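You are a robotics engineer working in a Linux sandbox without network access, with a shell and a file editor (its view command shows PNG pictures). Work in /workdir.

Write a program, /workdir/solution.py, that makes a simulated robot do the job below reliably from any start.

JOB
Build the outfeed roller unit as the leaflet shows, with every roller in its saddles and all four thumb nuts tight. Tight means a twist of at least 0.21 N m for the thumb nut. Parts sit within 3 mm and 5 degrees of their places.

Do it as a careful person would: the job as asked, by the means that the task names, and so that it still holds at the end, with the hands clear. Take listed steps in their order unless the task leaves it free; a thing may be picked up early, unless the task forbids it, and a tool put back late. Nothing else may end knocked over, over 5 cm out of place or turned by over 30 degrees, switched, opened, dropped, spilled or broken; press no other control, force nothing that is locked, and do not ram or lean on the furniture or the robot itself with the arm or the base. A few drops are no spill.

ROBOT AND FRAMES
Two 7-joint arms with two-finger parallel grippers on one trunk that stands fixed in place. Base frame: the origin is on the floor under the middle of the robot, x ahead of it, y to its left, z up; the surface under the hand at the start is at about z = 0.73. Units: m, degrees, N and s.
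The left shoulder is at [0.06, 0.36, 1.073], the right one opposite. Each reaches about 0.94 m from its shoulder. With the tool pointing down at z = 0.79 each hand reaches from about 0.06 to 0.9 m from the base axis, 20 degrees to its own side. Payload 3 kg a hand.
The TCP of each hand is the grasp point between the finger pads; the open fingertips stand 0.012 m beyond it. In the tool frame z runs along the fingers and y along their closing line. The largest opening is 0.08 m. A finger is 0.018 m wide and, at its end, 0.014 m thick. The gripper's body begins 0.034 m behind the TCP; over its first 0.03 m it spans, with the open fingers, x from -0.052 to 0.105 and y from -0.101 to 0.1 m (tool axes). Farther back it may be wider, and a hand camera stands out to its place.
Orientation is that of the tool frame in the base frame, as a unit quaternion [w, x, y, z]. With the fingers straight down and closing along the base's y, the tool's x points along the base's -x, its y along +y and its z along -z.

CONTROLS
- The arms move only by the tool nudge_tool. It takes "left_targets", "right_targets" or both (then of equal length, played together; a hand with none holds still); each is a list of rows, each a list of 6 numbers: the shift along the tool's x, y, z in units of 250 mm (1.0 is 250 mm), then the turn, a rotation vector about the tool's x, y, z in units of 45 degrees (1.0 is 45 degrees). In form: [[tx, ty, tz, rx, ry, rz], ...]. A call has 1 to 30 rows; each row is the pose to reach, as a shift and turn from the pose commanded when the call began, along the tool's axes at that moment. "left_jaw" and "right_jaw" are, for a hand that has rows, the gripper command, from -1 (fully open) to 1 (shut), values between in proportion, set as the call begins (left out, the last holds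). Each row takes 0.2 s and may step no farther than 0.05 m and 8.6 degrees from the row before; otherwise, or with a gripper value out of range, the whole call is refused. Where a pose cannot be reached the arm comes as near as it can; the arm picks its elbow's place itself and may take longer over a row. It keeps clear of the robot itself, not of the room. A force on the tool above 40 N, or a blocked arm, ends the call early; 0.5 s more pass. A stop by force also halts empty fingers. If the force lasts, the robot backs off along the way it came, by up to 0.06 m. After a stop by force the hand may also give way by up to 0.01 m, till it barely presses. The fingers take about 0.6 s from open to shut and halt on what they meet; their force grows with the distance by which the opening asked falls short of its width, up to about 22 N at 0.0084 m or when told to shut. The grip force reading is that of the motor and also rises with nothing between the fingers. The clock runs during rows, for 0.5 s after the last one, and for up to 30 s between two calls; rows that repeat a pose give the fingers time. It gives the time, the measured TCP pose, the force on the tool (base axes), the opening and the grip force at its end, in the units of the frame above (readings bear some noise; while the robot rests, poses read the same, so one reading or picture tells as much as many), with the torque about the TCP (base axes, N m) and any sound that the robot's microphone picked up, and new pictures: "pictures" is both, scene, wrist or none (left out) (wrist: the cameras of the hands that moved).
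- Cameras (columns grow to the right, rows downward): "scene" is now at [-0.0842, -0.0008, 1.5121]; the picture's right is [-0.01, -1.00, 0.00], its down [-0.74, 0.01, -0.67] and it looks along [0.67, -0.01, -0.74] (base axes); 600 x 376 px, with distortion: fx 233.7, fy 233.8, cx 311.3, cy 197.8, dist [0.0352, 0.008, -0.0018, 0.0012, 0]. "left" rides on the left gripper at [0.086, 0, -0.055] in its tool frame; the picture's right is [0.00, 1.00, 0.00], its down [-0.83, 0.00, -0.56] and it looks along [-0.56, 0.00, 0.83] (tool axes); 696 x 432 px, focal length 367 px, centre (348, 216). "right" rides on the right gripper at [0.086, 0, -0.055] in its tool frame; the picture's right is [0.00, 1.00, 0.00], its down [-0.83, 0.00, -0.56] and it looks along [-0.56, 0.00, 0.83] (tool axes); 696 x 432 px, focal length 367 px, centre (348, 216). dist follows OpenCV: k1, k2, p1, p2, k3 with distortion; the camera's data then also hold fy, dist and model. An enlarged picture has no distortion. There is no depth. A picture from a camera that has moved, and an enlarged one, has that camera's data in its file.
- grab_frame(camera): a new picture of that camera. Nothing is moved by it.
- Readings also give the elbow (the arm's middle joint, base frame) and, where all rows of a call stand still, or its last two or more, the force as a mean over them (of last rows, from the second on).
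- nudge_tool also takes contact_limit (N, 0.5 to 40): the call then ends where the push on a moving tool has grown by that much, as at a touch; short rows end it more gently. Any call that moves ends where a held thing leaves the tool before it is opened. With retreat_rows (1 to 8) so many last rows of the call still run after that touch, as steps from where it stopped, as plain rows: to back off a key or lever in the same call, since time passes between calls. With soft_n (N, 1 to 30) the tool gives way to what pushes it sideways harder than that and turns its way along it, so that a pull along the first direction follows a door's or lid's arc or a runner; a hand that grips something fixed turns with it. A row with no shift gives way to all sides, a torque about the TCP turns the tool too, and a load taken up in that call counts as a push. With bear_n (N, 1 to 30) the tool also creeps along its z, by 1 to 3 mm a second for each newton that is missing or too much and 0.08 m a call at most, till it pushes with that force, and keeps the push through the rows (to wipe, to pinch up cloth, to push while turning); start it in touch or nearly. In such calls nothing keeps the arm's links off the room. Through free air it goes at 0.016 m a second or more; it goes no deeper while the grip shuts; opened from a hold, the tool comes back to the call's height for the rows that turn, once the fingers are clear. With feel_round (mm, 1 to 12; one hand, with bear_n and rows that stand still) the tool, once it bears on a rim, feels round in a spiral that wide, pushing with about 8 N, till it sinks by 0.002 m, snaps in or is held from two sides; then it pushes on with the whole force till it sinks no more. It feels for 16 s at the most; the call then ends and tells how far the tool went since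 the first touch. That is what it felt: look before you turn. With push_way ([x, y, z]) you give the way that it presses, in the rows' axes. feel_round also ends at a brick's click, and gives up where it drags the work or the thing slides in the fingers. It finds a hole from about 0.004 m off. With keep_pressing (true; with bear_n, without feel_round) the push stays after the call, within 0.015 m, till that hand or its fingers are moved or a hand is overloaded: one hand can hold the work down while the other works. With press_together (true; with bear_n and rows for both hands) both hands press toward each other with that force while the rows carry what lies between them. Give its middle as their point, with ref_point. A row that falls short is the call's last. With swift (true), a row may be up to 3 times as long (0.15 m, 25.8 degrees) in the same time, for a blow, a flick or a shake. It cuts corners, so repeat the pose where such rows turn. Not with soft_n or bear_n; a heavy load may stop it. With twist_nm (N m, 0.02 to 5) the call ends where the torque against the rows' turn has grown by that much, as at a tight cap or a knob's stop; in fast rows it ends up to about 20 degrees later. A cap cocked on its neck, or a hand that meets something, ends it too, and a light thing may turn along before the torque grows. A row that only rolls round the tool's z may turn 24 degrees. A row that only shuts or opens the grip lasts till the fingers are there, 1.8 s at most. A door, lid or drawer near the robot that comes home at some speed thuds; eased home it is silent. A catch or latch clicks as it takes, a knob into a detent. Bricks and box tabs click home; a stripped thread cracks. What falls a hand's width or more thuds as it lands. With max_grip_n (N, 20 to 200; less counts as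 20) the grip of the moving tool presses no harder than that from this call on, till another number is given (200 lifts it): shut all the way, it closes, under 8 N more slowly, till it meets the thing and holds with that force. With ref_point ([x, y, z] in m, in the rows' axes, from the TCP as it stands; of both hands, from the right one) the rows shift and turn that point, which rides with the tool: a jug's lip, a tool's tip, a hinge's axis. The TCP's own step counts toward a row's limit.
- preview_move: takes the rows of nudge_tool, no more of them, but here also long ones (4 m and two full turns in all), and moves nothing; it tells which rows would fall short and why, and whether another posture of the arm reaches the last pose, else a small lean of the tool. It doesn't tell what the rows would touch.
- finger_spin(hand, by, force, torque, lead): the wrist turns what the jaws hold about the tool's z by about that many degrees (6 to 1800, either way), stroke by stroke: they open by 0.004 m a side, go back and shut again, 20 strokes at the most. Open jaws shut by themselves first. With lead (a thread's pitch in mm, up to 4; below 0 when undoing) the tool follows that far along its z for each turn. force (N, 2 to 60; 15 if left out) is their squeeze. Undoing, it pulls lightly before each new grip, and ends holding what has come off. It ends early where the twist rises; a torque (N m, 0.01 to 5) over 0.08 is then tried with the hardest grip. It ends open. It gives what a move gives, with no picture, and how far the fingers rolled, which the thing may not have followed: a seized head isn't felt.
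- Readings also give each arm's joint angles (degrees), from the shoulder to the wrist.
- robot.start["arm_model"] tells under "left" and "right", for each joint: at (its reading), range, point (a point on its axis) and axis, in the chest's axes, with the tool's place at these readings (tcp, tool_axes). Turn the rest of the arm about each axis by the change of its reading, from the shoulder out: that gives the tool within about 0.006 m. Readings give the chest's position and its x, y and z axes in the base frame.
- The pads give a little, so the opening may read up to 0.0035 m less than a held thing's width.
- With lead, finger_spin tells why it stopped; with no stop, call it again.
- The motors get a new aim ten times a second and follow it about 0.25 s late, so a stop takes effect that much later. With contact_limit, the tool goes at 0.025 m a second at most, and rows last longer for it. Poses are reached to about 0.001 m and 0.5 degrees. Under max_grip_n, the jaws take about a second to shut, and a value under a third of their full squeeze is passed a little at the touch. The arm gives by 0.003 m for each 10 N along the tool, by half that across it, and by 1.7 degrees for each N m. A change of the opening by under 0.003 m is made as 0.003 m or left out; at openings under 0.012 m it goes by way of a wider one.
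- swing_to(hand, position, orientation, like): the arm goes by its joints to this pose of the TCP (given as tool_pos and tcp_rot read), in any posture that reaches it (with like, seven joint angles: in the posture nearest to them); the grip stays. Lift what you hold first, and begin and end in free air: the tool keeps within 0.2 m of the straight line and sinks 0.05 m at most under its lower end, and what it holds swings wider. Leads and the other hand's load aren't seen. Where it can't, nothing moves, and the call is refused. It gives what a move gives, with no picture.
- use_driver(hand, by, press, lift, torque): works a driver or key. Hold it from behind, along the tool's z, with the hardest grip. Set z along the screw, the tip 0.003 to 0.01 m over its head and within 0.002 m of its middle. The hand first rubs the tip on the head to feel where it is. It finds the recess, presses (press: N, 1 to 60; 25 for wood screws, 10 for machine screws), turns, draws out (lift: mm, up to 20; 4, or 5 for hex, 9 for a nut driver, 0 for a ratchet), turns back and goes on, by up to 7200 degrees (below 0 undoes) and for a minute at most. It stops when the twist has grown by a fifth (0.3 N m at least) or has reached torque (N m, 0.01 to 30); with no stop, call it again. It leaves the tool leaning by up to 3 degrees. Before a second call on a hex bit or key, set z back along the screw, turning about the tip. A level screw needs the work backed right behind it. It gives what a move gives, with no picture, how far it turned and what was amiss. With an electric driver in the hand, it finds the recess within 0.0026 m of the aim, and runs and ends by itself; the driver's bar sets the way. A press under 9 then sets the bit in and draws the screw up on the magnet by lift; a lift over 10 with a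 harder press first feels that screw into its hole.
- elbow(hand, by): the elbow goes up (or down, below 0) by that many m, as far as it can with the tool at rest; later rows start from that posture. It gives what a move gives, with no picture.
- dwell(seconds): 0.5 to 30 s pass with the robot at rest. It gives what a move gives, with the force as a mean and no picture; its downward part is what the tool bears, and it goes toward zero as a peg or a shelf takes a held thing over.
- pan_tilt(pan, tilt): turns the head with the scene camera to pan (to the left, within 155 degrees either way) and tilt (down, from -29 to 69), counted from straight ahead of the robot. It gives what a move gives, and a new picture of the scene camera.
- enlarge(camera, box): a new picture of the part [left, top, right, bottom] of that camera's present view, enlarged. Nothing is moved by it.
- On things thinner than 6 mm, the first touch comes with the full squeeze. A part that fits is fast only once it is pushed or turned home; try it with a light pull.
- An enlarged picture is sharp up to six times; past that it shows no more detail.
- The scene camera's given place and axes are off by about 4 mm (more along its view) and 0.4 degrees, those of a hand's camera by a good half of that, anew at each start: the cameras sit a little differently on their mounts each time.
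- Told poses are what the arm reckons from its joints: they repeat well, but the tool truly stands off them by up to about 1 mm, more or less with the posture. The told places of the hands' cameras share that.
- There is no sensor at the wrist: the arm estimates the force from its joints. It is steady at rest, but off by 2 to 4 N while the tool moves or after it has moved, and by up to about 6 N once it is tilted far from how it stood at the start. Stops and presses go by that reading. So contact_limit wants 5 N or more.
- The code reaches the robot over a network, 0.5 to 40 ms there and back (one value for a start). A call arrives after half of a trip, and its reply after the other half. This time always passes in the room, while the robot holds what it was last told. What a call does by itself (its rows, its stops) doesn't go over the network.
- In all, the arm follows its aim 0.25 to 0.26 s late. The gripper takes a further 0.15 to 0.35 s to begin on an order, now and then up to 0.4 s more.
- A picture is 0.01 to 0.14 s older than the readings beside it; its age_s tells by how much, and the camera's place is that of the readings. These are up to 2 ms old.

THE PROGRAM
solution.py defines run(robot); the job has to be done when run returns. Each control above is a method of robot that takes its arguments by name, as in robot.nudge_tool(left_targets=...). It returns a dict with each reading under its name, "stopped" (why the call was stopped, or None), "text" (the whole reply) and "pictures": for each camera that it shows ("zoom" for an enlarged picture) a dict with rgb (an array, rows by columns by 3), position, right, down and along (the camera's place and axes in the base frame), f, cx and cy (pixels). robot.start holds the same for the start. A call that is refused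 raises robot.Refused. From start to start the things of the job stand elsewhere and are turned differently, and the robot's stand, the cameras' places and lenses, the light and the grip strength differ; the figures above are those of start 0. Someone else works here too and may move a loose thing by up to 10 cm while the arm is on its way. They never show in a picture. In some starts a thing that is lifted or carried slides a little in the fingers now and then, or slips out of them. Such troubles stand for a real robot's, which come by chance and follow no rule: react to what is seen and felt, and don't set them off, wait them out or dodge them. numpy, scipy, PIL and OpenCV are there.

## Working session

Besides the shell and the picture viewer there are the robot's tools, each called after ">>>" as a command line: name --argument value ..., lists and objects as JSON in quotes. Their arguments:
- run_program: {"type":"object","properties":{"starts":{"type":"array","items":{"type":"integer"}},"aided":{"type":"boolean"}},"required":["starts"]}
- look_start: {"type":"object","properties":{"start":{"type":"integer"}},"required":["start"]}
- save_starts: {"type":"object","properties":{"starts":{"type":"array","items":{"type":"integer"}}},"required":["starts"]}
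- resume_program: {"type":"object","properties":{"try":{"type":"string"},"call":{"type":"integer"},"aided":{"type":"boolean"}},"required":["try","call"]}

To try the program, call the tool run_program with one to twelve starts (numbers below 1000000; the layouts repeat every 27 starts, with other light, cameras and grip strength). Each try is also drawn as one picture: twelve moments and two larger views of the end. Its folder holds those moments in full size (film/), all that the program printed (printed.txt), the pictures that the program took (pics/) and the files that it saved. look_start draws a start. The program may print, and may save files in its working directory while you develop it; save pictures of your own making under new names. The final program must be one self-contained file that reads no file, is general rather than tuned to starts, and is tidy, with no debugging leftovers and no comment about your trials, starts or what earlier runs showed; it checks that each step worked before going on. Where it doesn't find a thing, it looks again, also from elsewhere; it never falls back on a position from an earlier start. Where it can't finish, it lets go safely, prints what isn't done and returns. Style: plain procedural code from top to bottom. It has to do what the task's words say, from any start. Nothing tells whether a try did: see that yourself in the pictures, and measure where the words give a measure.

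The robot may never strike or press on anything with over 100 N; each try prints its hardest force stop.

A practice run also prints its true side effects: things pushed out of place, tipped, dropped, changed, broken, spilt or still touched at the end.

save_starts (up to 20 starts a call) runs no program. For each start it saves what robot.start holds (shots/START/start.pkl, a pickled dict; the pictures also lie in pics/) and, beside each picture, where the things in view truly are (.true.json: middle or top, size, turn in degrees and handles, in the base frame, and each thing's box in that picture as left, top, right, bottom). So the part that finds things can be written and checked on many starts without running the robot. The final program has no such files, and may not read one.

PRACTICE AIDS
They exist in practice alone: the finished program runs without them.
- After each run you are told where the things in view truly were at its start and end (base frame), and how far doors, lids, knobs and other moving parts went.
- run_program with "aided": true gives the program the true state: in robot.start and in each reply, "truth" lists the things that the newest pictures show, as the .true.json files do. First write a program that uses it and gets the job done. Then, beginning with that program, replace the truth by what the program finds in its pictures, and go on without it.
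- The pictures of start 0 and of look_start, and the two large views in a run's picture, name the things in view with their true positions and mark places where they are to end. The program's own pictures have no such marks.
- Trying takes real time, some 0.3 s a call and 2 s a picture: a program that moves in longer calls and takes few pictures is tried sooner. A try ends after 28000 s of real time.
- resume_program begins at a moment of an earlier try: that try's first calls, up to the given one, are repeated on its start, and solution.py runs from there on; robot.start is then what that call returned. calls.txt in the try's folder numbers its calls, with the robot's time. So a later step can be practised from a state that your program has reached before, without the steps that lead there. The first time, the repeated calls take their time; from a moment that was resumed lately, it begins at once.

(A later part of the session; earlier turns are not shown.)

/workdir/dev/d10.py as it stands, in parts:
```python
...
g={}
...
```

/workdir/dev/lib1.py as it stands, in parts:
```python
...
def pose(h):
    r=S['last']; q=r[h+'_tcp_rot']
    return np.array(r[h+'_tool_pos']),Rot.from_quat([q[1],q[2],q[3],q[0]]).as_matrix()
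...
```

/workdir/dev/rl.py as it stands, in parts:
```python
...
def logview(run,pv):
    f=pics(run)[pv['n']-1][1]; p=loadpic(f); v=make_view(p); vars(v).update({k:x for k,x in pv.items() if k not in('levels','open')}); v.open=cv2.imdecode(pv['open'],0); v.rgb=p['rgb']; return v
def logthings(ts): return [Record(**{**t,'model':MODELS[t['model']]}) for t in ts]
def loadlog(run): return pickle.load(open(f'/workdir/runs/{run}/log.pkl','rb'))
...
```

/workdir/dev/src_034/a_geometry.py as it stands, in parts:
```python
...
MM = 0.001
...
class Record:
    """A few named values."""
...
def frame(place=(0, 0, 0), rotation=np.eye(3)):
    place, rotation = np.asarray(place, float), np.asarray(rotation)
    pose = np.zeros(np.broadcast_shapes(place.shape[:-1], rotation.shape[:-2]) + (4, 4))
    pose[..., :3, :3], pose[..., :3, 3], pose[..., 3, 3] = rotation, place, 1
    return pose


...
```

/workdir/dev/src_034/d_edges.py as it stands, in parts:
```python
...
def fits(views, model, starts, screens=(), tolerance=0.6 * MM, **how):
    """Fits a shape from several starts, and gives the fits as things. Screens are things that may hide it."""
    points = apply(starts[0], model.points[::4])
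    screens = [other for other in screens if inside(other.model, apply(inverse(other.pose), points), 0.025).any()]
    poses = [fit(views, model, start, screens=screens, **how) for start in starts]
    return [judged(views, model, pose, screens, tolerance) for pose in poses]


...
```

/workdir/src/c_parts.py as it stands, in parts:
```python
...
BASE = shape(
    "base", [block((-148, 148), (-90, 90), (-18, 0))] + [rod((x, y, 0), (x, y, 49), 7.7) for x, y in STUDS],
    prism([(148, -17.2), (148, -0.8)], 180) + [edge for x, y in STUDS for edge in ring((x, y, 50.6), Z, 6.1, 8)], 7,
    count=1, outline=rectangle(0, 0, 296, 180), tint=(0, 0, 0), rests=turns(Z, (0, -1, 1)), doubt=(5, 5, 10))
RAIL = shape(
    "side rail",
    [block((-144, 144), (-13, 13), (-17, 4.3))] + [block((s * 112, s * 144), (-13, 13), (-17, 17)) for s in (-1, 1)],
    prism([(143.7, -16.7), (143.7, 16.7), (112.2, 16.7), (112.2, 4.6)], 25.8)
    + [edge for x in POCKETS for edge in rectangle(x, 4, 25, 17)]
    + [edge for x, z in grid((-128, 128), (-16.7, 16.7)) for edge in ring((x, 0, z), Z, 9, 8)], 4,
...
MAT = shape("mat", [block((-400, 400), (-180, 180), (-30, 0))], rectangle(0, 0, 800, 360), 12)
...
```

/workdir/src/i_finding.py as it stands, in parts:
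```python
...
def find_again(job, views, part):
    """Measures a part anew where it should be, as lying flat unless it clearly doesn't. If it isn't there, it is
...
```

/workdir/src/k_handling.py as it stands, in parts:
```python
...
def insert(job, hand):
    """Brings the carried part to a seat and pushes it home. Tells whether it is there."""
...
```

```bash
cd /workdir; cat > /tmp/t8.py <<'E'
import sys; sys.path.insert(0,'/workdir/dev')
from rl import *
g['spot']=lambda *a:None
for run in sys.argv[1:]:
  for kind,vs,ts,truth,k,h in loadlog(run):
    if kind=='again' and ts[k]['model']=='side rail':
        T=logthings(ts); part=T[k]; V=[logview(run,p) for p in vs]
        job=Record(things=T,base=[t for t in T if t.model is BASE][0],floor=[t for t in T if t.model is MAT][0].pose[2,3]-.009)
        r=find_again(job,V,part)
        F=fits(V,RAIL,part.pose@frame(np.outer((0,-62,62,-124,124),X*MM)),[t for t in T if t is not part],reaches=(3,2,1.2,.8))
        s=np.array([f.support for f in F]); e=np.array([f.edges for f in F])
        print(run,vs[-1]['n'],r,part.seat,s.round(2),e,'<<<' if s[0]-s[1:].max()<.1 else '')
E
./py /tmp/t8.py 036_start141 036_start13{5,6,7,8,9} 036_start14{0,2,4,7} 035_start123 034_start{14,15,22,24}; sed -n 1,200p src/b_shapes.py | grep -n "def compound" -A14; grep -n "^def fit(" -A28 src/d_edges.py
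```

```text
036_start141 63 True None [0.64 0.43 0.41 0.41 0.38] [490 433 461 319 348] 
036_start141 65 True None [0.54 0.81 0.49 0.59 0.43] [497 448 435 333 339] <<<
036_start141 84 True None [0.47 0.83 0.43 0.58 0.32] [549 437 534 320 438] <<<
036_start141 86 True None [0.78 0.63 0.57 0.53 0.52] [483 421 459 309 351] 
036_start141 93 True 1 [0.79 0.6  0.55 0.51 0.48] [454 397 447 277 353] 
036_start141 95 True None [0.51 0.79 0.45 0.55 0.35] [504 436 468 316 349] <<<
036_start141 121 True None [0.51 0.49 0.78 0.4  0.56] [335 395 291 397 155] <<<
036_start141 123 True None [0.53 0.48 0.8  0.39 0.54] [426 448 370 353 261] <<<
036_start141 149 True None [0.52 0.44 0.78 0.37 0.51] [337 422 281 425 142] <<<
036_start141 151 True None [0.52 0.45 0.79 0.37 0.53] [358 445 312 403 169] <<<
036_start141 160 True None [0.49 0.39 0.81 0.39 0.47] [349 433 276 422 183] <<<
036_start141 162 False None [0.33 0.37 0.44 0.35 0.41] [487 459 407 353 317] <<<
036_start135 63 True None [0.73 0.56 0.53 0.51 0.47] [493 432 455 322 338] 
036_start135 70 True 1 [0.78 0.6  0.55 0.51 0.46] [463 407 450 299 342] 
036_start135 72 True None [0.6  0.38 0.44 0.32 0.4 ] [561 577 436 512 320] 
036_start135 74 False None [0.24 0.26 0.21 0.26 0.24] [306 307 359 251 277] <<<
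036_start135 134 True None [0.78 0.38 0.48 0.36 0.42] [429 515 268 538 175] 
036_start135 137 True None [0.74 0.41 0.4  0.35 0.35] [495 360 559 197 639] 
036_start135 139 True None [0.74 0.49 0.42 0.43 0.33] [517 378 592 224 661] 
036_start135 142 True None [0.78 0.5  0.44 0.46 0.41] [429 311 493 163 568] 
036_start135 144 True None [0.66 0.55 0.52 0.52 0.45] [500 436 456 333 343] 
036_start135 151 True 0 [0.81 0.64 0.59 0.54 0.5 ] [455 398 442 289 342] 
036_start136 63 True None [0.81 0.63 0.58 0.53 0.5 ] [476 413 444 305 339] 
036_start136 70 True 1 [0.82 0.59 0.53 0.49 0.49] [425 367 419 256 342] 
036_start136 72 True None [0.8  0.59 0.56 0.52 0.49] [485 420 453 318 333] 
036_start136 79 True 0 [0.82 0.62 0.6  0.53 0.51] [427 367 419 260 341] 
036_start137 63 True None [0.81 0.53 0.48 0.46 0.4 ] [511 377 618 219 662] 
036_start137 66 True None [0.79 0.52 0.47 0.5  0.37] [505 294 523 163 573] 
036_start137 68 True None [0.82 0.63 0.58 0.57 0.49] [490 430 461 323 344] 
036_start137 75 True 1 [0.77 0.59 0.56 0.51 0.47] [460 405 453 291 347] 
036_start137 77 True None [0.74 0.5  0.51 0.46 0.46] [567 536 449 438 332] 
036_start137 84 True 0 [0.78 0.58 0.58 0.5  0.5 ] [509 476 427 377 327] 
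036_start138 63 True None [0.71 0.56 0.49 0.49 0.43] [489 425 462 317 345] 
036_start138 72 True None [0.78 0.57 0.58 0.49 0.51] [490 450 430 332 328] 
036_start138 79 True 1 [0.81 0.58 0.59 0.5  0.5 ] [447 430 388 336 285] 
036_start138 81 True None [0.71 0.37 0.47 0.37 0.39] [347 447 235 491 153] 
036_start138 84 True None [0.73 0.43 0.43 0.33 0.38] [401 254 391 111 448] 
036_start138 86 True None [0.68 0.48 0.46 0.35 0.4 ] [447 352 400 290 302] 
036_start138 89 True None [0.71 0.49 0.47 0.39 0.42] [415 323 405 253 310] 
036_start138 91 True None [0.74 0.5  0.5  0.45 0.4 ] [391 409 267 485 138] 
036_start138 94 True None [0.7  0.32 0.32 0.35 0.32] [311 243 356 128 302] 
036_start138 96 True None [0.65 0.35 0.43 0.27 0.45] [287 265 213 334 152] 
036_start138 104 True None [0.8  0.58 0.56 0.49 0.47] [557 442 525 322 427] 
036_start138 112 True 0 [0.76 0.58 0.55 0.48 0.49] [512 442 481 323 379] 
036_start139 59 True None [0.76 0.57 0.51 0.49 0.45] [488 430 463 319 344] 
036_start139 66 True 1 [0.7  0.52 0.47 0.48 0.4 ] [455 383 443 247 351] 
036_start139 68 True None [0.73 0.55 0.48 0.5  0.42] [494 417 468 287 350] 
036_start139 75 True 0 [0.76 0.56 0.53 0.47 0.44] [454 399 440 291 343] 
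036_start140 63 True None [0.78 0.49 0.59 0.43 0.49] [558 578 442 475 327] 
036_start140 70 True 1 [0.81 0.52 0.6  0.44 0.5 ] [550 555 436 455 321] 
036_start140 72 True None [0.8  0.58 0.56 0.51 0.47] [478 413 445 307 338] 
036_start140 79 True 0 [0.76 0.62 0.59 0.53 0.52] [412 358 403 239 323] 
036_start142 63 True None [0.71 0.54 0.51 0.48 0.46] [464 403 439 290 333] 
036_start142 70 True 1 [0.72 0.51 0.5  0.48 0.44] [440 376 415 275 329] 
036_start142 72 True None [0.77 0.48 0.57 0.42 0.48] [558 576 431 485 313] 
036_start142 80 True 0 [0.8  0.53 0.58 0.43 0.48] [530 519 428 392 314] 
036_start144 59 True None [0.77 0.57 0.53 0.49 0.45] [463 406 449 296 344] 
036_start144 66 True 1 [0.61 0.49 0.45 0.49 0.39] [424 368 432 255 349] 
036_start144 68 True None [0.75 0.5  0.52 0.43 0.47] [515 471 446 371 326] 
036_start144 75 True 0 [0.77 0.48 0.54 0.42 0.45] [535 529 441 396 321] 
036_start147 63 True None [0.8  0.61 0.54 0.5  0.47] [480 415 459 306 342] 
036_start147 70 True 1 [0.81 0.62 0.57 0.53 0.48] [453 399 441 290 342] 
036_start147 72 True None [0.83 0.55 0.6  0.49 0.51] [542 517 443 414 327] 
036_start147 79 True 0 [0.82 0.61 0.6  0.52 0.49] [495 461 445 354 328] 
035_start123 63 True None [0.81 0.46 0.5  0.41 0.43] [518 619 374 659 225] 
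035_start123 66 True None [0.83 0.47 0.41 0.44 0.36] [507 361 573 213 648] 
035_start123 68 True None [0.74 0.56 0.53 0.47 0.44] [497 436 459 328 344] 
035_start123 75 True 1 [0.77 0.55 0.59 0.46 0.49] [483 466 424 347 312] 
035_start123 77 True None [0.73 0.47 0.48 0.44 0.42] [577 444 543 324 452] 
035_start123 94 True 0 [0.76 0.55 0.47 0.47 0.43] [542 435 556 318 460] 
034_start14 63 True None [0.71 0.52 0.48 0.44 0.42] [479 416 440 310 333] 
034_start14 70 True 1 [0.72 0.51 0.5  0.46 0.41] [446 378 437 258 342] 
034_start14 72 True None [0.77 0.49 0.43 0.43 0.34] [505 367 560 208 638] 
034_start14 75 True None [0.79 0.47 0.45 0.42 0.38] [487 352 539 186 597] 
034_start14 77 True None [0.73 0.51 0.51 0.44 0.44] [498 455 429 339 325] 
034_start14 84 True 0 [0.73 0.52 0.56 0.46 0.49] [484 458 402 344 261] 
034_start15 63 True None [0.58 0.34 0.44 0.32 0.44] [495 624 366 654 211] 
034_start15 65 False None [0.29 0.23 0.26 0.24 0.25] [505 625 364 648 204] <<<
034_start15 74 True None [0.79 0.42 0.45 0.35 0.41] [444 526 325 596 187] 
034_start15 77 True None [0.79 0.5  0.45 0.47 0.42] [484 357 597 201 615] 
034_start15 79 True None [0.82 0.6  0.56 0.51 0.46] [460 400 441 291 343] 
034_start15 86 True 1 [0.74 0.55 0.57 0.46 0.47] [412 409 360 339 235] 
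034_start15 88 True None [0.69 0.5  0.47 0.44 0.45] [499 419 468 321 353] 
034_start15 90 True None [0.77 0.51 0.59 0.43 0.51] [476 462 407 328 297] 
034_start15 97 True 0 [0.74 0.54 0.54 0.45 0.45] [430 421 370 341 265] 
034_start22 63 True None [0.79 0.62 0.55 0.51 0.5 ] [484 420 453 315 335] 
034_start22 70 True 1 [0.78 0.61 0.56 0.54 0.49] [462 403 449 298 340] 
034_start22 72 True None [0.6  0.41 0.42 0.38 0.38] [484 422 443 313 332] 
034_start22 74 False None [0.13 0.13 0.12 0.11 0.13] [460 447 405 340 291] <<<
034_start22 129 True None [0.76 0.41 0.39 0.31 0.35] [273 329 187 453  97] 
034_start22 132 True None [0.74 0.43 0.4  0.36 0.38] [488 340 528 209 625] 
034_start22 134 True None [0.75 0.55 0.5  0.47 0.47] [479 418 467 315 350] 
034_start22 141 True 0 [0.72 0.52 0.57 0.47 0.47] [428 430 358 338 247] 
034_start24 59 True None [0.54 0.39 0.39 0.34 0.35] [468 403 432 300 328] 
034_start24 61 False None [0.19 0.19 0.19 0.18 0.19] [498 468 432 344 325] <<<
034_start24 63 True None [0.71 0.5  0.55 0.44 0.46] [498 464 434 344 325] 
034_start24 70 True 0 [0.76 0.54 0.58 0.44 0.48] [458 449 407 341 296] 
034_start24 72 True None [0.75 0.53 0.53 0.45 0.45] [534 501 442 398 325] 
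034_start24 79 True 1 [0.76 0.55 0.54 0.46 0.46] [490 436 438 334 319] 
67:def compound(members):
68-    """One shape made of several, each given with its pose."""
69-    return Record(solids=[moved_solid(solid, pose) for model, pose in members for solid in model.solids],
70-                  points=np.concatenate([apply(pose, model.points) for model, pose in members]),
71-                  tangents=np.concatenate([model.tangents @ pose[:3, :3].T for model, pose in members]),
72-                  spacing=5 * MM, size=members[0][0].size)
73-
74-
75-def inside(model, points, margin=0):
76-    within = [np.all(points @ solid.normals.T <= solid.offsets + margin, axis=-1) for solid in model.solids]
77-    return np.any(within, axis=0)
132:def fit(views, model, pose, reaches=(3, 2, 1.2, 0.8), trust=(20, 20, 20, 30, 30, 30), prior=None, screens=(),
133-        pivot=(0, 0, 0)):
134-    """Moves a shape till its edges lie on those of the pictures. Reaches are in mm; trust is how far (mm at the pivot,
135-    then degrees, in the base's axes) the pose is expected to be from the prior. Neighbouring edge points err alike, so
136-    a view counts as a dozen of them at most."""
137-    prior = pose if prior is None else prior
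138-    stiffness = 1 / np.r_[np.multiply(trust[:3], MM), np.radians(trust[3:])] ** 2
139-    for reach in np.multiply(reaches, MM):
140-        points, normals, misses, strength, _ = gather_edges(views, model, pose, reach, screens)
141-        middle, expected = ((either @ frame(pivot))[:3, 3] for either in (pose, prior))
142-        slopes = np.c_[normals, np.cross(points - middle, normals)]
143-        drift = np.r_[middle - expected, Rotation.from_matrix(pose[:3, :3] @ prior[:3, :3].T).as_rotvec()]
144-        worth = strength ** 2 / max(np.sum(strength ** 2) / (12 * len(views)), 1) / (0.5 * reach) ** 2
145-        change = np.zeros(6)
146-        for tolerance in np.array([1, 0.6, 0.4, 0.35]) * reach:
147-            weights = worth / (1 + ((misses + slopes @ change) / tolerance) ** 2) ** 2
148-            change = -np.linalg.solve(slopes.T * weights @ slopes + np.diag(stiffness),
149-                                      slopes.T @ (weights * misses) + stiffness * drift)
150-        pose = frame(middle + change[:3], rotation_by(change[3:])) @ shifted(pose, -middle)
151-    return pose
152-
153-
154-def agreement(misses, strength, tolerance):
155-    return strength * np.exp(-0.5 * (misses / tolerance) ** 2)
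156-
157-
158-def judged(views, model, pose, screens=(), tolerance=0.6 * MM):
159-    """A shape at a pose as a find, with the number of its edge points in view and how well the pictures support them,
160-    from 0 to 1. Of a long one, the ends weigh as much as the sides."""
```

```bash
cd /workdir; cat src/b_shapes.py | sed -n 1,66p; sed -n 32,131p src/d_edges.py; grep -n -B3 -A3 'unit False' runs/036_start140/printed.txt | cut -c1-200
```

```text
# ---------------------------------------------------------------- shapes (given in mm)

def block(xs, ys, zs):
    """A convex solid: its corners, and its faces as normals and offsets."""
    low, high = np.sort([xs, ys, zs]).T * MM
    return Record(corners=grid(xs, ys, zs) * MM, normals=np.r_[np.eye(3), -np.eye(3)], offsets=np.r_[high, -low],
                  radius=None)


def spokes(axis, count):
    return turn(axis, np.arange(count) * 360 / count) @ np.roll(axis, 1)


def rod(start, end, diameter):
    """A cylinder along a coordinate axis, as a convex solid."""
    start, end, radius = np.multiply(start, MM), np.multiply(end, MM), diameter / 2 * MM
    axis = unit(end - start)
    out = spokes(axis, 16)
    return Record(corners=np.r_[start + radius * out, end + radius * out], normals=np.r_[out, [axis, -axis]],
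                  offsets=np.r_[out @ start + 0.98 * radius, axis @ end, -axis @ start],
                  radius=radius, start=start, end=end, axis=axis)


def loop(corners):
    return list(zip(corners, np.roll(corners, -1, axis=0)))


def ring(middle, axis, diameter, count=16):
    return loop(middle + spokes(axis, count) * diameter / 2 / np.cos(np.pi / count))


def rectangle(x, z, length, width):
    return loop(np.array([(-1, -1, 0), (1, -1, 0), (1, 1, 0), (-1, 1, 0)]) * (length / 2, width / 2, 0) + (x, 0, z))


def prism(half_profile, width):
    """The edges of a shape with a mirrored (x, z) profile, drawn out along y."""
    profile = half_profile + [(-x, z) for x, z in half_profile[::-1]]
    near, far = (np.array([(x, y, z) for x, z in profile]) for y in (-width / 2, width / 2))
    return loop(near) + loop(far) + list(zip(near, far))


def shape(name, solids, edges, spacing, **more):
    """Solids hide things and collide; the edges, as points with directions, are what pictures show."""
    points, tangents = [], []
    for start, end in np.array(edges, float):
        count = max(1, round(np.linalg.norm(end - start) / spacing))
        points += [(start + (end - start) * (i + 0.5) / count) * MM for i in range(count)]
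        tangents += [unit(end - start)] * count
    corners = np.concatenate([solid.corners for solid in solids])
    return Record(name=name, solids=solids, points=np.array(points), tangents=np.array(tangents), corners=corners,
                  spacing=spacing * MM, size=np.ptp(corners, axis=0), **more)


def moved_solid(solid, pose):
    normals = solid.normals @ pose[:3, :3].T
    moved = Record(corners=apply(pose, solid.corners), normals=normals, offsets=solid.offsets + normals @ pose[:3, 3],
                   radius=solid.radius)
    if solid.radius:
        moved.start, moved.end = apply(pose, np.array([solid.start, solid.end]))
        moved.axis = pose[:3, :3] @ solid.axis
    return moved



def moved_view(view, change):
    pose = change @ view.pose
    return Record(**{**vars(view), "pose": pose, "eye": pose[:3, 3]})


def project(view, points):
    """Pixels and depths of points."""
    local = (points - view.eye) @ view.pose[:3, :3]
    depth = np.maximum(local[..., 2], 0.005)
    return local[..., :2] / depth[..., None] * view.focal + view.centre, depth


def in_sight(view, pixels):
    height, width = view.open.shape
    inside = np.all((pixels > 3) & (pixels < (width - 4, height - 4)), axis=-1)
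    columns, rows = np.where(inside[..., None], pixels, 0).astype(int).T
    return inside & (view.open[rows, columns].T > 0)


def hidden(solids, points, eye):
    """Tells which points lie behind the solids, seen from the eye."""
    behind = np.zeros(np.broadcast_shapes(points.shape, eye.shape)[:-1], bool)
    starts, rays = (np.swapaxes(vectors, -1, -2).astype(np.float32) for vectors in (points, eye - points))
    for solid in solids:
        normals = solid.normals.astype(np.float32)
        room = (solid.offsets - 0.4 * MM).astype(np.float32)[:, None] - normals @ starts
        rate = normals @ rays + 1e-12
        meet = room / rate
        behind |= np.where(rate < 0, meet, 0).max(-2).clip(0) < np.where(rate > 0, meet, 1).min(-2)
    return behind


def visible_edges(model, poses, eye):
    """Edge points and directions of a shape at several poses, and which of them face the eye."""
    local_eye = apply(inverse(poses), eye[None])
    points = [np.broadcast_to(model.points, (len(poses),) + model.points.shape)]
    tangents = [model.tangents]
    for solid in (solid for solid in model.solids if solid.radius):
        away = local_eye - solid.start
        away = away - (away @ solid.axis)[..., None] * solid.axis
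        ratio = np.minimum(solid.radius / np.linalg.norm(away, axis=-1, keepdims=True), 1)
        count = max(2, round(np.linalg.norm(solid.end - solid.start) / model.spacing))
        spine = solid.start + np.outer((np.arange(count) + 0.5) / count, solid.end - solid.start)
        for side in (-1, 1):
            out = unit(away) * ratio + side * np.cross(solid.axis, unit(away)) * np.sqrt(1 - ratio ** 2)
            points.append(spine + solid.radius * out)
            tangents.append(np.tile(solid.axis, (count, 1)))
    points, tangents = np.concatenate(points, axis=1), np.concatenate(tangents)
    world, along = apply(poses, points), tangents @ np.swapaxes(poses[:, :3, :3], 1, 2)
    across_view = np.linalg.norm(np.cross(along, unit(world - eye)), axis=-1) > 0.25
    return world, along, across_view & ~hidden(model.solids, points, local_eye)


def match_edges(view, model, pose, reach, screens=()):
    """Looks to both sides of each edge point for the picture's edge. Gives the points, the normals of the
    planes in which they are seen, how far they lie off these planes, the edges' strengths (0 to 1), and which
    of them run along the shape."""
    points, tangents, seen = (a[0] for a in visible_edges(model, pose[None], view.eye))
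    seen &= in_sight(view, project(view, points)[0])
    for other in screens:
        back = inverse(other.pose)
        seen &= ~hidden(other.model.solids, apply(back, points), apply(back, view.eye[None]))
    points, tangents = points[seen], tangents[seen]
    if not len(points):
        return points, points, np.zeros(0), np.zeros(0), np.zeros(0, bool)
    pixels, depth = project(view, points)
    ahead = project(view, points + tangents * MM)[0] - pixels
    along = unit(ahead)
    across = along[:, ::-1] * (-1, 1)
    step = np.maximum(reach * view.focal / depth / 7, 0.7)
    stride = np.maximum(np.linalg.norm(ahead, axis=1) * min(model.spacing / MM, 3) / 6, 0.7)
    level = int(np.clip(np.log2(np.median(step) * 1.2), 0, 4))
    offsets = np.arange(-9, 10)
    spots = (pixels[:, None, None] + (across * step[:, None])[:, None, None] * offsets[:, None, None]
             + (along * stride[:, None])[:, None, None] * np.arange(-2, 3)[:, None]) / 2 ** level
    strips = cv2.remap(view.levels[level], spots.reshape(len(points), -1, 2).astype(np.float32), None,
                       cv2.INTER_LINEAR, borderMode=cv2.BORDER_REPLICATE).reshape(len(points), 19, 5, 3)
    slopes = logarithm(strips[:, 2:]) - logarithm(strips[:, :-2])
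    clean = np.maximum(np.linalg.norm(slopes.mean(2), axis=-1) - 0.7 * np.linalg.norm(slopes.std(2), axis=-1), 0)
    light = strips.mean(2)
    contrast = np.linalg.norm(light[:, 2:] - light[:, :-2], axis=-1)
    before, middle, after = contrast[:, :-2], contrast[:, 1:-1], contrast[:, 2:]
    peaks = (middle >= before) & (middle > after)
    strength = peaks * clean[:, 1:-1] / (clean[:, 1:-1] + 0.08)
    where = offsets[2:-2] + np.clip((after - before) / (2 * (2 * middle - before - after) + 1e-9), -0.5, 0.5)
    misses = where * (step * depth / view.focal)[:, None]
    wide = np.maximum(reach, 2 * depth / view.focal)[:, None]
    best = np.arange(len(points)), np.argmax(strength * clean[:, 1:-1] ** 0.25 * np.exp(-(misses / wide) ** 2), axis=1)
    found = pixels + across * (where[best] * step)[:, None]
    rays = np.c_[(found - view.centre) / view.focal, np.ones(len(found))] @ view.pose[:3, :3].T
    normals = unit(np.cross(rays, tangents))
    lengthwise = abs(tangents @ pose[:3, 0]) > 0.9
    return points, normals, np.sum(normals * (points - view.eye), axis=1), strength[best], lengthwise


def gather_edges(views, model, pose, reach, screens=()):
    return [np.concatenate(a) for a in zip(*(match_edges(view, model, pose, reach, screens) for view in views))]


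18-[131 c109 p68]   load True w25.6 sup 0.73 d [-0.1  0.  -0. ] [ 0.  -0.4  0. ]
19-[131 c109 p68]    ends [-50.9 -49.5]
20-[131 c109 p68]  insert True
21:[136 c115 p70]   unit False [0. 0. 0.] [0.0, 0.0, 0.0]
22-[136 c115 p70]  found True seat 1 sup 0.71 moved [ 0.1 -0.  -0.8] 
23-[136 c115 p70] == side rail try 0 at [517  53 756] up [-0. -0.  1.] real 372
24-[140 c119 p72]  found True seat None sup 0.79 moved [0.7 1.4 0.1] 
```

```bash
cd /workdir; cp -r src dev/src_036; wc -l src/*.py; cat src/i_finding.py
```

```text
   92 src/a_geometry.py
   77 src/b_shapes.py
   99 src/c_parts.py
  186 src/d_edges.py
  190 src/e_search.py
   72 src/f_motion.py
  164 src/g_room.py
  105 src/h_looking.py
  213 src/i_finding.py
  146 src/j_planning.py
  274 src/k_handling.py
   82 src/l_job.py
 1700 total


# ---------------------------------------------------------------- keeping track of the things

CONVINCING = 0.45
LOW, HIGH = 0.035, 0.08


def things_of(job, model):
    return [thing for thing in job.things if thing.model is model]


def loose_parts(job, model):
    return [part for part in things_of(job, model) if part.seat is None]


def free_seats(job, model):
    return sorted(set(range(model.count)) - {part.seat for part in things_of(job, model)})


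def others_than(job, thing):
    return [other for other in job.things if other is not thing]


def forget(job, part):
    job.things, job.last_seen = others_than(job, part), part.pose[:3, 3]


def is_possible(job, part):
    """Tells whether a part can be where it seems: at a free seat, or not inside anything else, and not in the air
    unless it is seen so clearly that it must lie on something unknown."""
    seats = job.base.pose @ part.model.seats[free_seats(job, part.model)]
    if part.seat is not None or np.any(distance(seats, part.pose) < 0.01):
        return True
    points = apply(part.pose, np.r_[part.model.points, 0.5 * part.model.points])
    doubtful = not part.model.outline and part.support < 0.7
    if doubtful and height_over(cv2.dilate(relief(job, part).fine, np.ones((9, 9))), points) > 6 * MM:
        return False
    return not is_sunk(part, job.things, 5.5 * MM) and not any(
        inside(other.model, apply(inverse(other.pose), points), -3.2 * MM).mean() >= 0.1
        or other.model in PARTS and distance(other.pose, part.pose) < 0.01 for other in others_than(job, part))


def misfit(model, pose, goal):
    """How far a part's pose is from a goal: across and upwards in mm, and in degrees, its symmetries aside."""
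    relative = inverse(goal) @ pose
    if model is ROLLER or model is NUT:
        angle = arc(abs(relative[0, 0]) if model is ROLLER else relative[2, 2])
    else:
        angle = angle_of(relative[:3, :3] @ model.symmetries).min()
    shift = (pose - goal)[:3, 3] / MM
    return np.hypot(*shift[:2]), shift[2], angle


def settle(job, part):
    """Notes in which seat a part sits, if in any. A nut counts from the tip of its stud on."""
    part.seat = None
    for seat in free_seats(job, part.model):
        off = np.abs(misfit(part.model, part.pose, job.base.pose @ part.model.seats[seat]))
        if np.all(off < ((6, 10, 8) if part.model is NUT else (3, 3, 6))):
            part.seat = seat
    if part.seat is not None and part.model is not NUT:
        part.pose = job.base.pose @ part.model.seats[part.seat]


def bodies_of(things):
    """The corners of the things' solids, with a margin."""
    return [apply(thing.pose, solid.corners + 2 * MM * np.sign(solid.corners - solid.corners.mean(0)))
            for thing in things for solid in thing.model.solids]


def spot(job, views, model, top):
    """Adds the missing parts of a kind that the views show, up to that height over the table. Each round takes the
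    clearest finds, which then no longer draw seeds from the others. Gives the last round's finds, the best first."""
    finds = []
    for least in (0.56, CONVINCING):
        if len(views) < 2 or len(things_of(job, model)) == model.count:
            break
        known = bodies_of(thing for thing in job.things if thing.seat is None and thing.model not in (BASE, MAT))
        rest, finds = [masked_view(view, known) for view in views], []
        for seed in outline_seeds(rest, model, top) if model.outline else tint_seeds(rest, model, relief(job), top):
            find = identify(views, model, seed, job.things)
            if find:
                finds.append(find)
                add_part(job, views, find, 0.62)
            if len(things_of(job, model)) == model.count:
                break
        finds.sort(key=lambda find: -find.support)
        for find in finds:
            add_part(job, views, find, least)
    return finds


def add_part(job, views, find, least):
    if find.support > least and len(things_of(job, find.model)) < find.model.count and find not in job.things:
        settle(job, find)
        if is_possible(job, find) and is_borne_out(views, find, job.things):
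            job.things.append(find)


def find_again(job, views, part):
    """Measures a part anew where it should be, as lying flat unless it clearly doesn't. If it isn't there, it is
    forgotten and sought elsewhere in the views."""
    others = others_than(job, part)
    found = best_fit(views, part.model, [part.pose], others, trust=(5, 5, 5, 10, 10, 10))
    if found.support < 0.6 or not part.model.outline:
        found = likeliest([found, identify(views, part.model, levelled(part.pose), others) or found], others)
    flat = best_fit(views, part.model, [squared(found.pose)], others, reaches=(1.5, 1, 0.7),
                    trust=(5, 5, 5, 0.1, 0.1, 10))
    if angle_of(flat.pose[:3, :3].T @ found.pose[:3, :3]) < 9 and flat.support > found.support - 0.1:
        found.pose = flat.pose
    if found.support > CONVINCING and any(shows(view, found, others) for view in views):
        part.pose, part.support = found.pose, found.support
        settle(job, part)
        if is_possible(job, part):
            return True
    forget(job, part)
    spot(job, views, part.model, HIGH)
    return False


def put_base(job, pose):
    """Notes the base's pose. What is built on it goes along, and all else follows a correction of its height."""
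    change, rise = pose @ inverse(job.base.pose), (pose - job.base.pose)[2, 3]
    for thing in others_than(job, job.base):
        thing.pose = raised(thing.pose, rise) if thing.seat is None else change @ thing.pose
    job.base.pose, job.floor = pose, job.floor + rise


def measure_unit(job, views):
    """Measures the base with all that is built on it. Tells whether it is there."""
    built = [part for part in job.things if part.seat is not None and part.model is not NUT]
    whole = compound([(BASE, np.eye(4))] + [(part.model, part.model.seats[part.seat]) for part in built])
    screens = [part for part in job.things if part.model in PARTS and part not in built]
    found = best_fit(views, whole, [levelled(job.base.pose)], screens, reaches=(4, 3, 2, 1.2, 0.8, 0.7),
                     trust=(3, 3, 1, 0.1, 0.1, 0.6))
    if found.support > 0.35:
        put_base(job, found.pose)
    return found.support > 0.35


def area(middle, half_x, half_y):
    """Points spread over a rectangle of the table."""
    return grid(np.linspace(-half_x, half_x, 9), np.linspace(-half_y, half_y, 19), (0.015,)) + np.r_[middle[:2], TABLE]


def find_obstacle(job, views, model, starts, reaches, trust):
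    """Seeks a thing that only stands in the way, from rough starts."""
    job.things = [thing for thing in job.things if thing.model is not model]
    found = best_fit(views, model, starts, job.things, 2.5 * MM, reaches=reaches, trust=trust)
    if found.support > 0.35:
        job.things.append(found)


def overview(job):
    """Finds the middle of the work and the leaflet, roughly, with the head's camera."""
    high, wide = note(job, job.robot.pan_tilt(pan=0, tilt=40))["pictures"]["scene"]["rgb"].shape[:2]
    box = [wide * 2 // 9, high * 2 // 9, wide * 7 // 9, high * 7 // 9]
    view = make_view(job.robot.enlarge(camera="scene", box=box)["pictures"]["zoom"])
    middle = outline_seeds([view], BASE, LOW)[0][:3, 3]
    places = grid(np.arange(0.25, 0.4, 0.03), np.arange(-0.16, 0.17, 0.04), (0,)) + np.r_[middle[:2], TABLE + 0.129]
    starts = combined(frame(places), frame(rotation=turns(Z, (-97, -90, -83)) @ turn(X, 60)))
    find_obstacle(job, [view], LEAFLET, starts, (25, 15, 8, 4), (30, 30, 1, 0.5, 0.5, 8))
    return middle


def survey(job, middle, half_x=0.23, half_y=0.47):
    """Looks over the table from high up and finds all loose things afresh. Tells whether the base was found."""
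    views = look_over(job, area(middle, half_x, half_y), 0.33, 3)
    finds = [identify(views, BASE, seed, ()) for seed in outline_seeds(views, BASE, LOW)[:6]]
    base = max((find for find in finds if find), key=lambda find: find.support, default=None)
    if base is None or base.support < CONVINCING:
        return False
    job.base = job.base or base
    job.base.seen = True
    poses = levelled(base.pose) @ frame(rotation=HALF_TURNS)
    put_base(job, poses[np.argmax(poses[:, :3, 0] @ job.base.pose[:3, 0])])
    job.things = [job.base] + [thing for thing in job.things if thing.seat is not None or thing.model is LEAFLET]
    for leaflet in things_of(job, LEAFLET):
        leaflet.pose = fit(views, LEAFLET, leaflet.pose, (8, 5, 3), (8, 8, 1, 0.5, 0.5, 2))
    starts = job.base.pose @ frame(grid((-0.04, 0, 0.04), (-0.04, 0, 0.04), (-0.018,)))
    find_obstacle(job, views, MAT, starts, (25, 15, 8, 4, 2.5), (40, 40, 0.5, 0.1, 0.1, 5))
    job.floor = min([job.base.pose[2, 3] - 0.018] + [mat.pose[2, 3] - 0.009 for mat in things_of(job, MAT)])
    for model in (KEEPER, RAIL, ROLLER):
        spot(job, views, model, LOW)
    for mat in things_of(job, MAT):
        for model, aside, yaw in ((RACK, 0.28, 0), (STICKS, 0.34, 90)):
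            starts = mat.pose @ frame(grid((-aside, aside), (-0.02, 0, 0.02), (model.size[2] / 2,)), turn(Z, yaw))
            find_obstacle(job, views, model, starts, (8, 5, 3), (15, 15, 0.5, 0.1, 0.1, 2))
    for model in (NUT, SADDLE):
        spot(job, views, model, LOW)
    return True


def search_near(job, model):
    """Seeks a part of this kind around the place where one was lost."""
    if len(things_of(job, model)) < model.count:
        spot(job, look_over(job, area(job.last_seen, 0.12, 0.12), 0.2, 3), model, HIGH)
    job.last_seen = None


def search(job, model):
    """Seeks the parts of this kind afresh, all over the table and then further out. If none shows clearly from high
    up, the likeliest place is looked at from nearer."""
    job.things = [thing for thing in job.things if thing not in loose_parts(job, model)]
    for half_x, half_y in ((0.23, 0.47), (0.33, 0.6)):
        if loose_parts(job, model) or not free_seats(job, model):
            return
        finds = spot(job, look_over(job, area(job.base.pose[:3, 3], half_x, half_y), 0.33, 3), model, HIGH)
        hints = [find.pose[:3, 3] for find in finds if is_possible(job, find)]
        if hints and not loose_parts(job, model):
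            job.last_seen = hints[0]
            search_near(job, model)
```

```bash
cd /workdir; cat src/k_handling.py
```

```text
# ---------------------------------------------------------------- handling the parts

TWIST = 0.32
ROLL_TO_SPIN = -90
ROUND_NUT = 0.044


def beside(job, hand, pose, height, model):
    """A pose over this one, to its side and towards the end of a long part, for a second view. A rail is rather
    held over the base than beside it, where it would hide the base's edge."""
    shifts = grid((0.02 + model.size[0] / 4, 0, -0.03), (-0.045, 0.045), (0,))
    poses = raised(pose @ frame(shifts), height)
    costs = np.minimum(strain(job, hand, poses), 50) + (0, 0, 5, 5, 8, 8)
    return poses[np.argmin(costs + 50 * distance(poses, job.base.pose) * (model is RAIL))]


def is_holding(job, hand, part):
    return abs(opening(job, hand) - part.width + MM) < 3 * MM


def measure_load(job, hand, view):
    """Measures how the carried part sits in the fingers: as it was gripped, unless it has clearly slid since.
    Tells whether it is held and could be made out."""
    if not is_holding(job, hand, job.load):
        return False
    part, views = job.load, [in_tool_frame(view)]
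    screens = [Record(model=thing.model, pose=inverse(view.tool) @ thing.pose) for thing in job.things]
    pivot = inverse(part.gripped)[:3, 3] * X
    how = dict(screens=screens, tolerance=0.3 * MM, reaches=(2, 1.2, 0.8, 0.5, 0.4), prior=part.gripped, pivot=pivot)
    sag = 2 if part.model.outline else 1
    found = best_fit(views, part.model, [part.held], trust=(0.4, 0.2, 0.4, 0.3, sag, 0.15), **how)
    moved = distance(found.pose @ frame(pivot), part.gripped @ frame(pivot)) > 2 * MM
    if found.support < 0.6 or moved:
        slides = grid((0, -4, 4), (0,), (0, -4, 4, 8)) * MM
        tips = turns(Y, np.array([0, -1, 1]) * (4 if part.model.outline else 14))
        middle = (part.held @ frame(pivot))[:3, 3]
        starts = combined(frame(middle + slides), frame(rotation=tips)) @ shifted(part.held, -middle)
        slid = best_fit(views, part.model, starts, trust=(4, 0.2, 6, 0.3, 15, 0.15), **how)
        if slid.support > max(found.support + (-0.02 if moved else 0.12), 0.48):
            found, part.gripped = slid, slid.pose
    if found.support > 0.3:
        part.held = found.pose
    return found.support > 0.3


def carrying_view(job, hand):
    """Measures the carried part, and gives the view without it; None if the part couldn't be measured."""
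    view = snap(job, hand)
    if not measure_load(job, hand, view):
        return None
    job.load.pose = view.tool @ job.load.held
    return masked_view(view, bodies_of([job.load]))


def look_closely(job, part, plan):
    """Measures a part from beside and from over a planned grip. Tells whether it lies loose where it was thought to."""
    expected = part.pose
    views = [look_from(job, plan.hand, pose)
             for pose in (beside(job, plan.hand, plan.pose, 0.09, part.model), raised(plan.pose, 0.04))]
    return (find_again(job, views, part) and part.seat is None and distance(part.pose, expected) < 0.012
            and shows(views[-1], part, others_than(job, part)))


def take(job, part, plan):
    """Grips a part and lifts it. Tells whether it is held."""
    hand = plan.hand
    if not travel(job, hand, raised(plan.pose, 0.03), plan.opening):
        return False
    move(job, hand, plan.pose, contact_limit=8)
    short = (inverse(tool_pose(job, hand)) @ plan.pose)[:3, 3]
    if np.linalg.norm(short) < 5 * MM:
        set_jaws(job, hand, 0)
        part.held = part.gripped = shifted(plan.held, np.clip(short, -2 * MM, 2 * MM) * (1, 0, 1))
        part.width, part.origin = plan.width, plan.pose @ plan.held
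        if is_holding(job, hand, part):
            job.things, job.load = others_than(job, part), part
        else:
            set_jaws(job, hand, plan.opening)
    move(job, hand, raised(plan.pose, 0.04))
    return job.load is part


def let_go(job, hand):
    """Opens the fingers, rises, and looks where the part has come to lie."""
    part, pose = job.load, tool_pose(job, hand)
    set_jaws(job, hand, part.width + leeway_at(relief(job), pose, part.width))
    part.pose, job.load = pose @ part.held, None
    job.things.append(part)
    check(job, hand, part)


def check(job, hand, part):
    """Rises from a part and measures it from two sides. Tells whether it is in a seat."""
    pose = tool_pose(job, hand)
    move(job, hand, raised(pose, 0.04))
    views = [look_from(job, hand, pose) for pose in (raised(pose, 0.04), beside(job, hand, pose, 0.08, part.model))]
    if distance(pose, job.base.pose) < 0.19:
        measure_unit(job, [masked_view(view, bodies_of([part])) for view in views])
    return find_again(job, views, part) and part.seat is not None


def set_down(job, hand):
    """Sets the carried part down on a free place; if it has slipped out, notes where to seek it."""
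    for _ in range(4):
        goal = plan_rest(job, hand)
        if opening(job, hand) < 5 * MM or travel(job, hand, raised(goal, 0.02), clearance=0.01):
            break
    if opening(job, hand) > 5 * MM:
        move(job, hand, raised(goal, 0.004), raised(goal, -0.001), contact_limit=7)
    if opening(job, hand) > 5 * MM:
        let_go(job, hand)
    else:
        job.last_seen, job.load = (tool_pose(job, hand) @ job.load.held)[:3, 3], None


def seat_as_seen(job, view, place):
    """Where the carried part is to go. A saddle goes by its rail, which has play on the studs."""
    seat = job.base.pose @ place
    if job.load.model is not SADDLE:
        return seat
    rail = min(things_of(job, RAIL), key=lambda rail: distance(rail.pose, seat))
    seen = best_fit([view], RAIL, [rail.pose], others_than(job, rail), reaches=(1.5, 1, 0.7),
                    trust=(0.6, 0.6, 0.2, 0.1, 0.1, 0.2))
    return seen.pose @ inverse(rail.pose) @ seat


def go_round(job, hand):
    """Presses the tool down a little and takes it round in a level spiral, outwards and back."""
    radii = np.minimum(1.5 + np.arange(27) / 6, np.arange(26, -1, -1) / 1.2) * MM
    move(job, hand, *shifted(raised(tool_pose(job, hand), -2.5 * MM), radii[:, None] * np.tile(spokes(Z, 9), (3, 1))))


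def sway(job, hand, pivot):
    """Swings the tool to and fro about a stud, sinking a little meanwhile."""
    angles = np.sin(np.arange(1, 25) * np.pi / 6) * np.repeat((1.0, 1.6), 12)
    swings = frame(pivot - np.outer(np.linspace(0.5, 2.5, 24), Z * MM), turn(Z, angles)) @ frame(-pivot)
    move(job, hand, *(swings @ tool_pose(job, hand)))


def caught_ends(job, hand, seat):
    """The holes of the carried strip, and which of them stand on the tips of their studs."""
    holes = apply(tool_pose(job, hand) @ job.load.held, np.outer((-128, 128), X * MM))
    return holes, holes[:, 2] > seat[2, 3] + job.load.model.entry - 3.5 * MM


def thread(job, hand, seat):
    """Lowers a strip just onto its studs and seeks those that it misses, for pushed on with one end caught it would
    jam. Tells whether both are in."""
    for _ in range(4):
        move(job, hand, raised(seat @ inverse(job.load.held), job.load.model.entry - 6 * MM), contact_limit=10)
        if not carrying_view(job, hand):
            return False
        holes, caught = caught_ends(job, hand, seat)
        if not caught.any():
            return True
        if caught.all():
            go_round(job, hand)
        else:
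            sway(job, hand, holes[caught.argmin()])
    return False


def push_home(job, hand, seat, depth):
    """Lowers the carried part by that depth into its seat. If it is caught on a rim, it feels round for the way in."""
    part = job.load
    move(job, hand, raised(seat @ inverse(part.held), depth + 0.004))
    if part.model in STRIPS and not thread(job, hand, seat):
        return
    goal = seat @ inverse(part.held)
    height = (tool_pose(job, hand) - goal)[2, 3]
    move(job, hand, raised(goal, height - MM), raised(goal, -0.7 * MM), contact_limit=10)
    if part.model in (SADDLE, ROLLER) and abs((tool_pose(job, hand) - goal)[2, 3] - depth) < 4.5 * MM:
        down = (-tool_pose(job, hand)[2, :3]).tolist()
        note(job, job.robot.nudge_tool(**{hand + "_targets": [[0] * 6] * 2}, bear_n=10, feel_round=3, push_way=down))


def aim(job, hand, place):
    """Carries the part over a place in the unit, and looks from beside and there. Gives the seat as seen, or None."""
    part = job.load
    lookout = beside(job, hand, job.base.pose @ place @ inverse(part.held), part.model.entry + 0.06, part.model)
    far = carrying_view(job, hand) if travel(job, hand, lookout, clearance=0.015) else None
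    if not far:
        return None
    measure_unit(job, [far])
    over = raised(job.base.pose @ place @ inverse(part.held), part.model.entry + 0.012)
    near = carrying_view(job, hand) if travel(job, hand, over) else None
    if not near or plan_seat(job, hand) is None:
        return None
    job.base.seen = measure_unit(job, [far, near])
    return seat_as_seen(job, near, place) if job.base.seen else None


def insert(job, hand):
    """Brings the carried part to a seat and pushes it home. Tells whether it is there."""
    part, model = job.load, job.load.model
    rest = 7.3 * MM * (model is NUT)
    for _ in range(3):
        place = plan_seat(job, hand) if carrying_view(job, hand) else None
        seat = None if place is None else aim(job, hand, place)
        if seat is None:
            return False
        push_home(job, hand, raised(seat, rest), model.entry - rest)
        carrying_view(job, hand)
        across, up, angle = misfit(model, tool_pose(job, hand) @ part.held, raised(seat, rest))
        down = (up < model.entry / MM / 2 and not caught_ends(job, hand, seat)[1].any()) if model in STRIPS else up < 3
        if is_holding(job, hand, part) and down and across < 4.5 and angle < 6:
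            return True
        move(job, hand, raised(tool_pose(job, hand), model.entry + 0.02 - up * MM))
    return False


def spin(job, hand):
    """Spins the nut between the fingers on. Tells whether the twist rose to the torque wanted."""
    reply = note(job, job.robot.finger_spin(hand=hand, by=1800, force=15, torque=TWIST, lead=1.25))
    return "torque asked" in (reply["stopped"] or "")


def reach_for(job, nut):
    """Puts the open fingers of the handier hand round a nut on its stud. Tells whether they got there."""
    poses = within_reach(job, frame(nut.pose[:3, 3])) @ frame(9.8 * MM * Z, tool_turn(np.arange(0, 360, 15)))
    hand = job.hand = min(HANDS, key=lambda hand: strain(job, hand, poses).min() + (hand != job.hand))
    goal = poses[np.argmin(abs(posture(job, hand, poses)[:, 6] - ROLL_TO_SPIN))]
    return travel(job, hand, raised(goal, 0.025), ROUND_NUT) and move(job, hand, goal, contact_limit=8)


def stands_fast(job, hand):
    """Gives a nut a last stroke with the hardest grip, as the twist is read only roughly. Tells whether the nut
    stood fast, so that its ridges pushed the fingers apart."""
    set_jaws(job, hand, 0)
    widths = []
    for _ in range(6):
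        move(job, hand, tool_pose(job, hand) @ frame(rotation=turn(Z, 15)))
        widths.append(opening(job, hand))
    set_jaws(job, hand, ROUND_NUT)
    return np.diff(widths).max() > 0.5 * MM


def tighten(job, nut):
    """Goes on spinning a nut, taking it anew each time, till it is seen to be down and felt to be tight."""
    for attempt in range(6):
        if not reach_for(job, nut):
            continue
        resisted = spin(job, job.hand)
        if not check(job, job.hand, nut):
            return
        down = misfit(NUT, nut.pose, job.base.pose @ NUT.seats[nut.seat])[1] < 3.5
        if down and (resisted or attempt > 1) and reach_for(job, nut):
            nut.tight = stands_fast(job, job.hand)
            if not check(job, job.hand, nut) or nut.tight:
                return


def fit_part(job, part):
    """One try to bring a part nearer to its seat."""
    part.tries += 1
    rough = plan_grip(job, part, HANDS)
    if rough is None:
        return
    hand = job.hand = rough.hand
    plan = plan_grip(job, part, [hand]) if look_closely(job, part, rough) else None
    job.tried.append((plan or rough).pose)
    if plan is None or not take(job, part, plan):
        return
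    if not insert(job, hand):
        set_down(job, hand)
    elif part.model is not NUT:
        let_go(job, hand)
    else:
        spin(job, hand)
        let_go(job, hand)
        if part.seat is not None:
            tighten(job, part)
```

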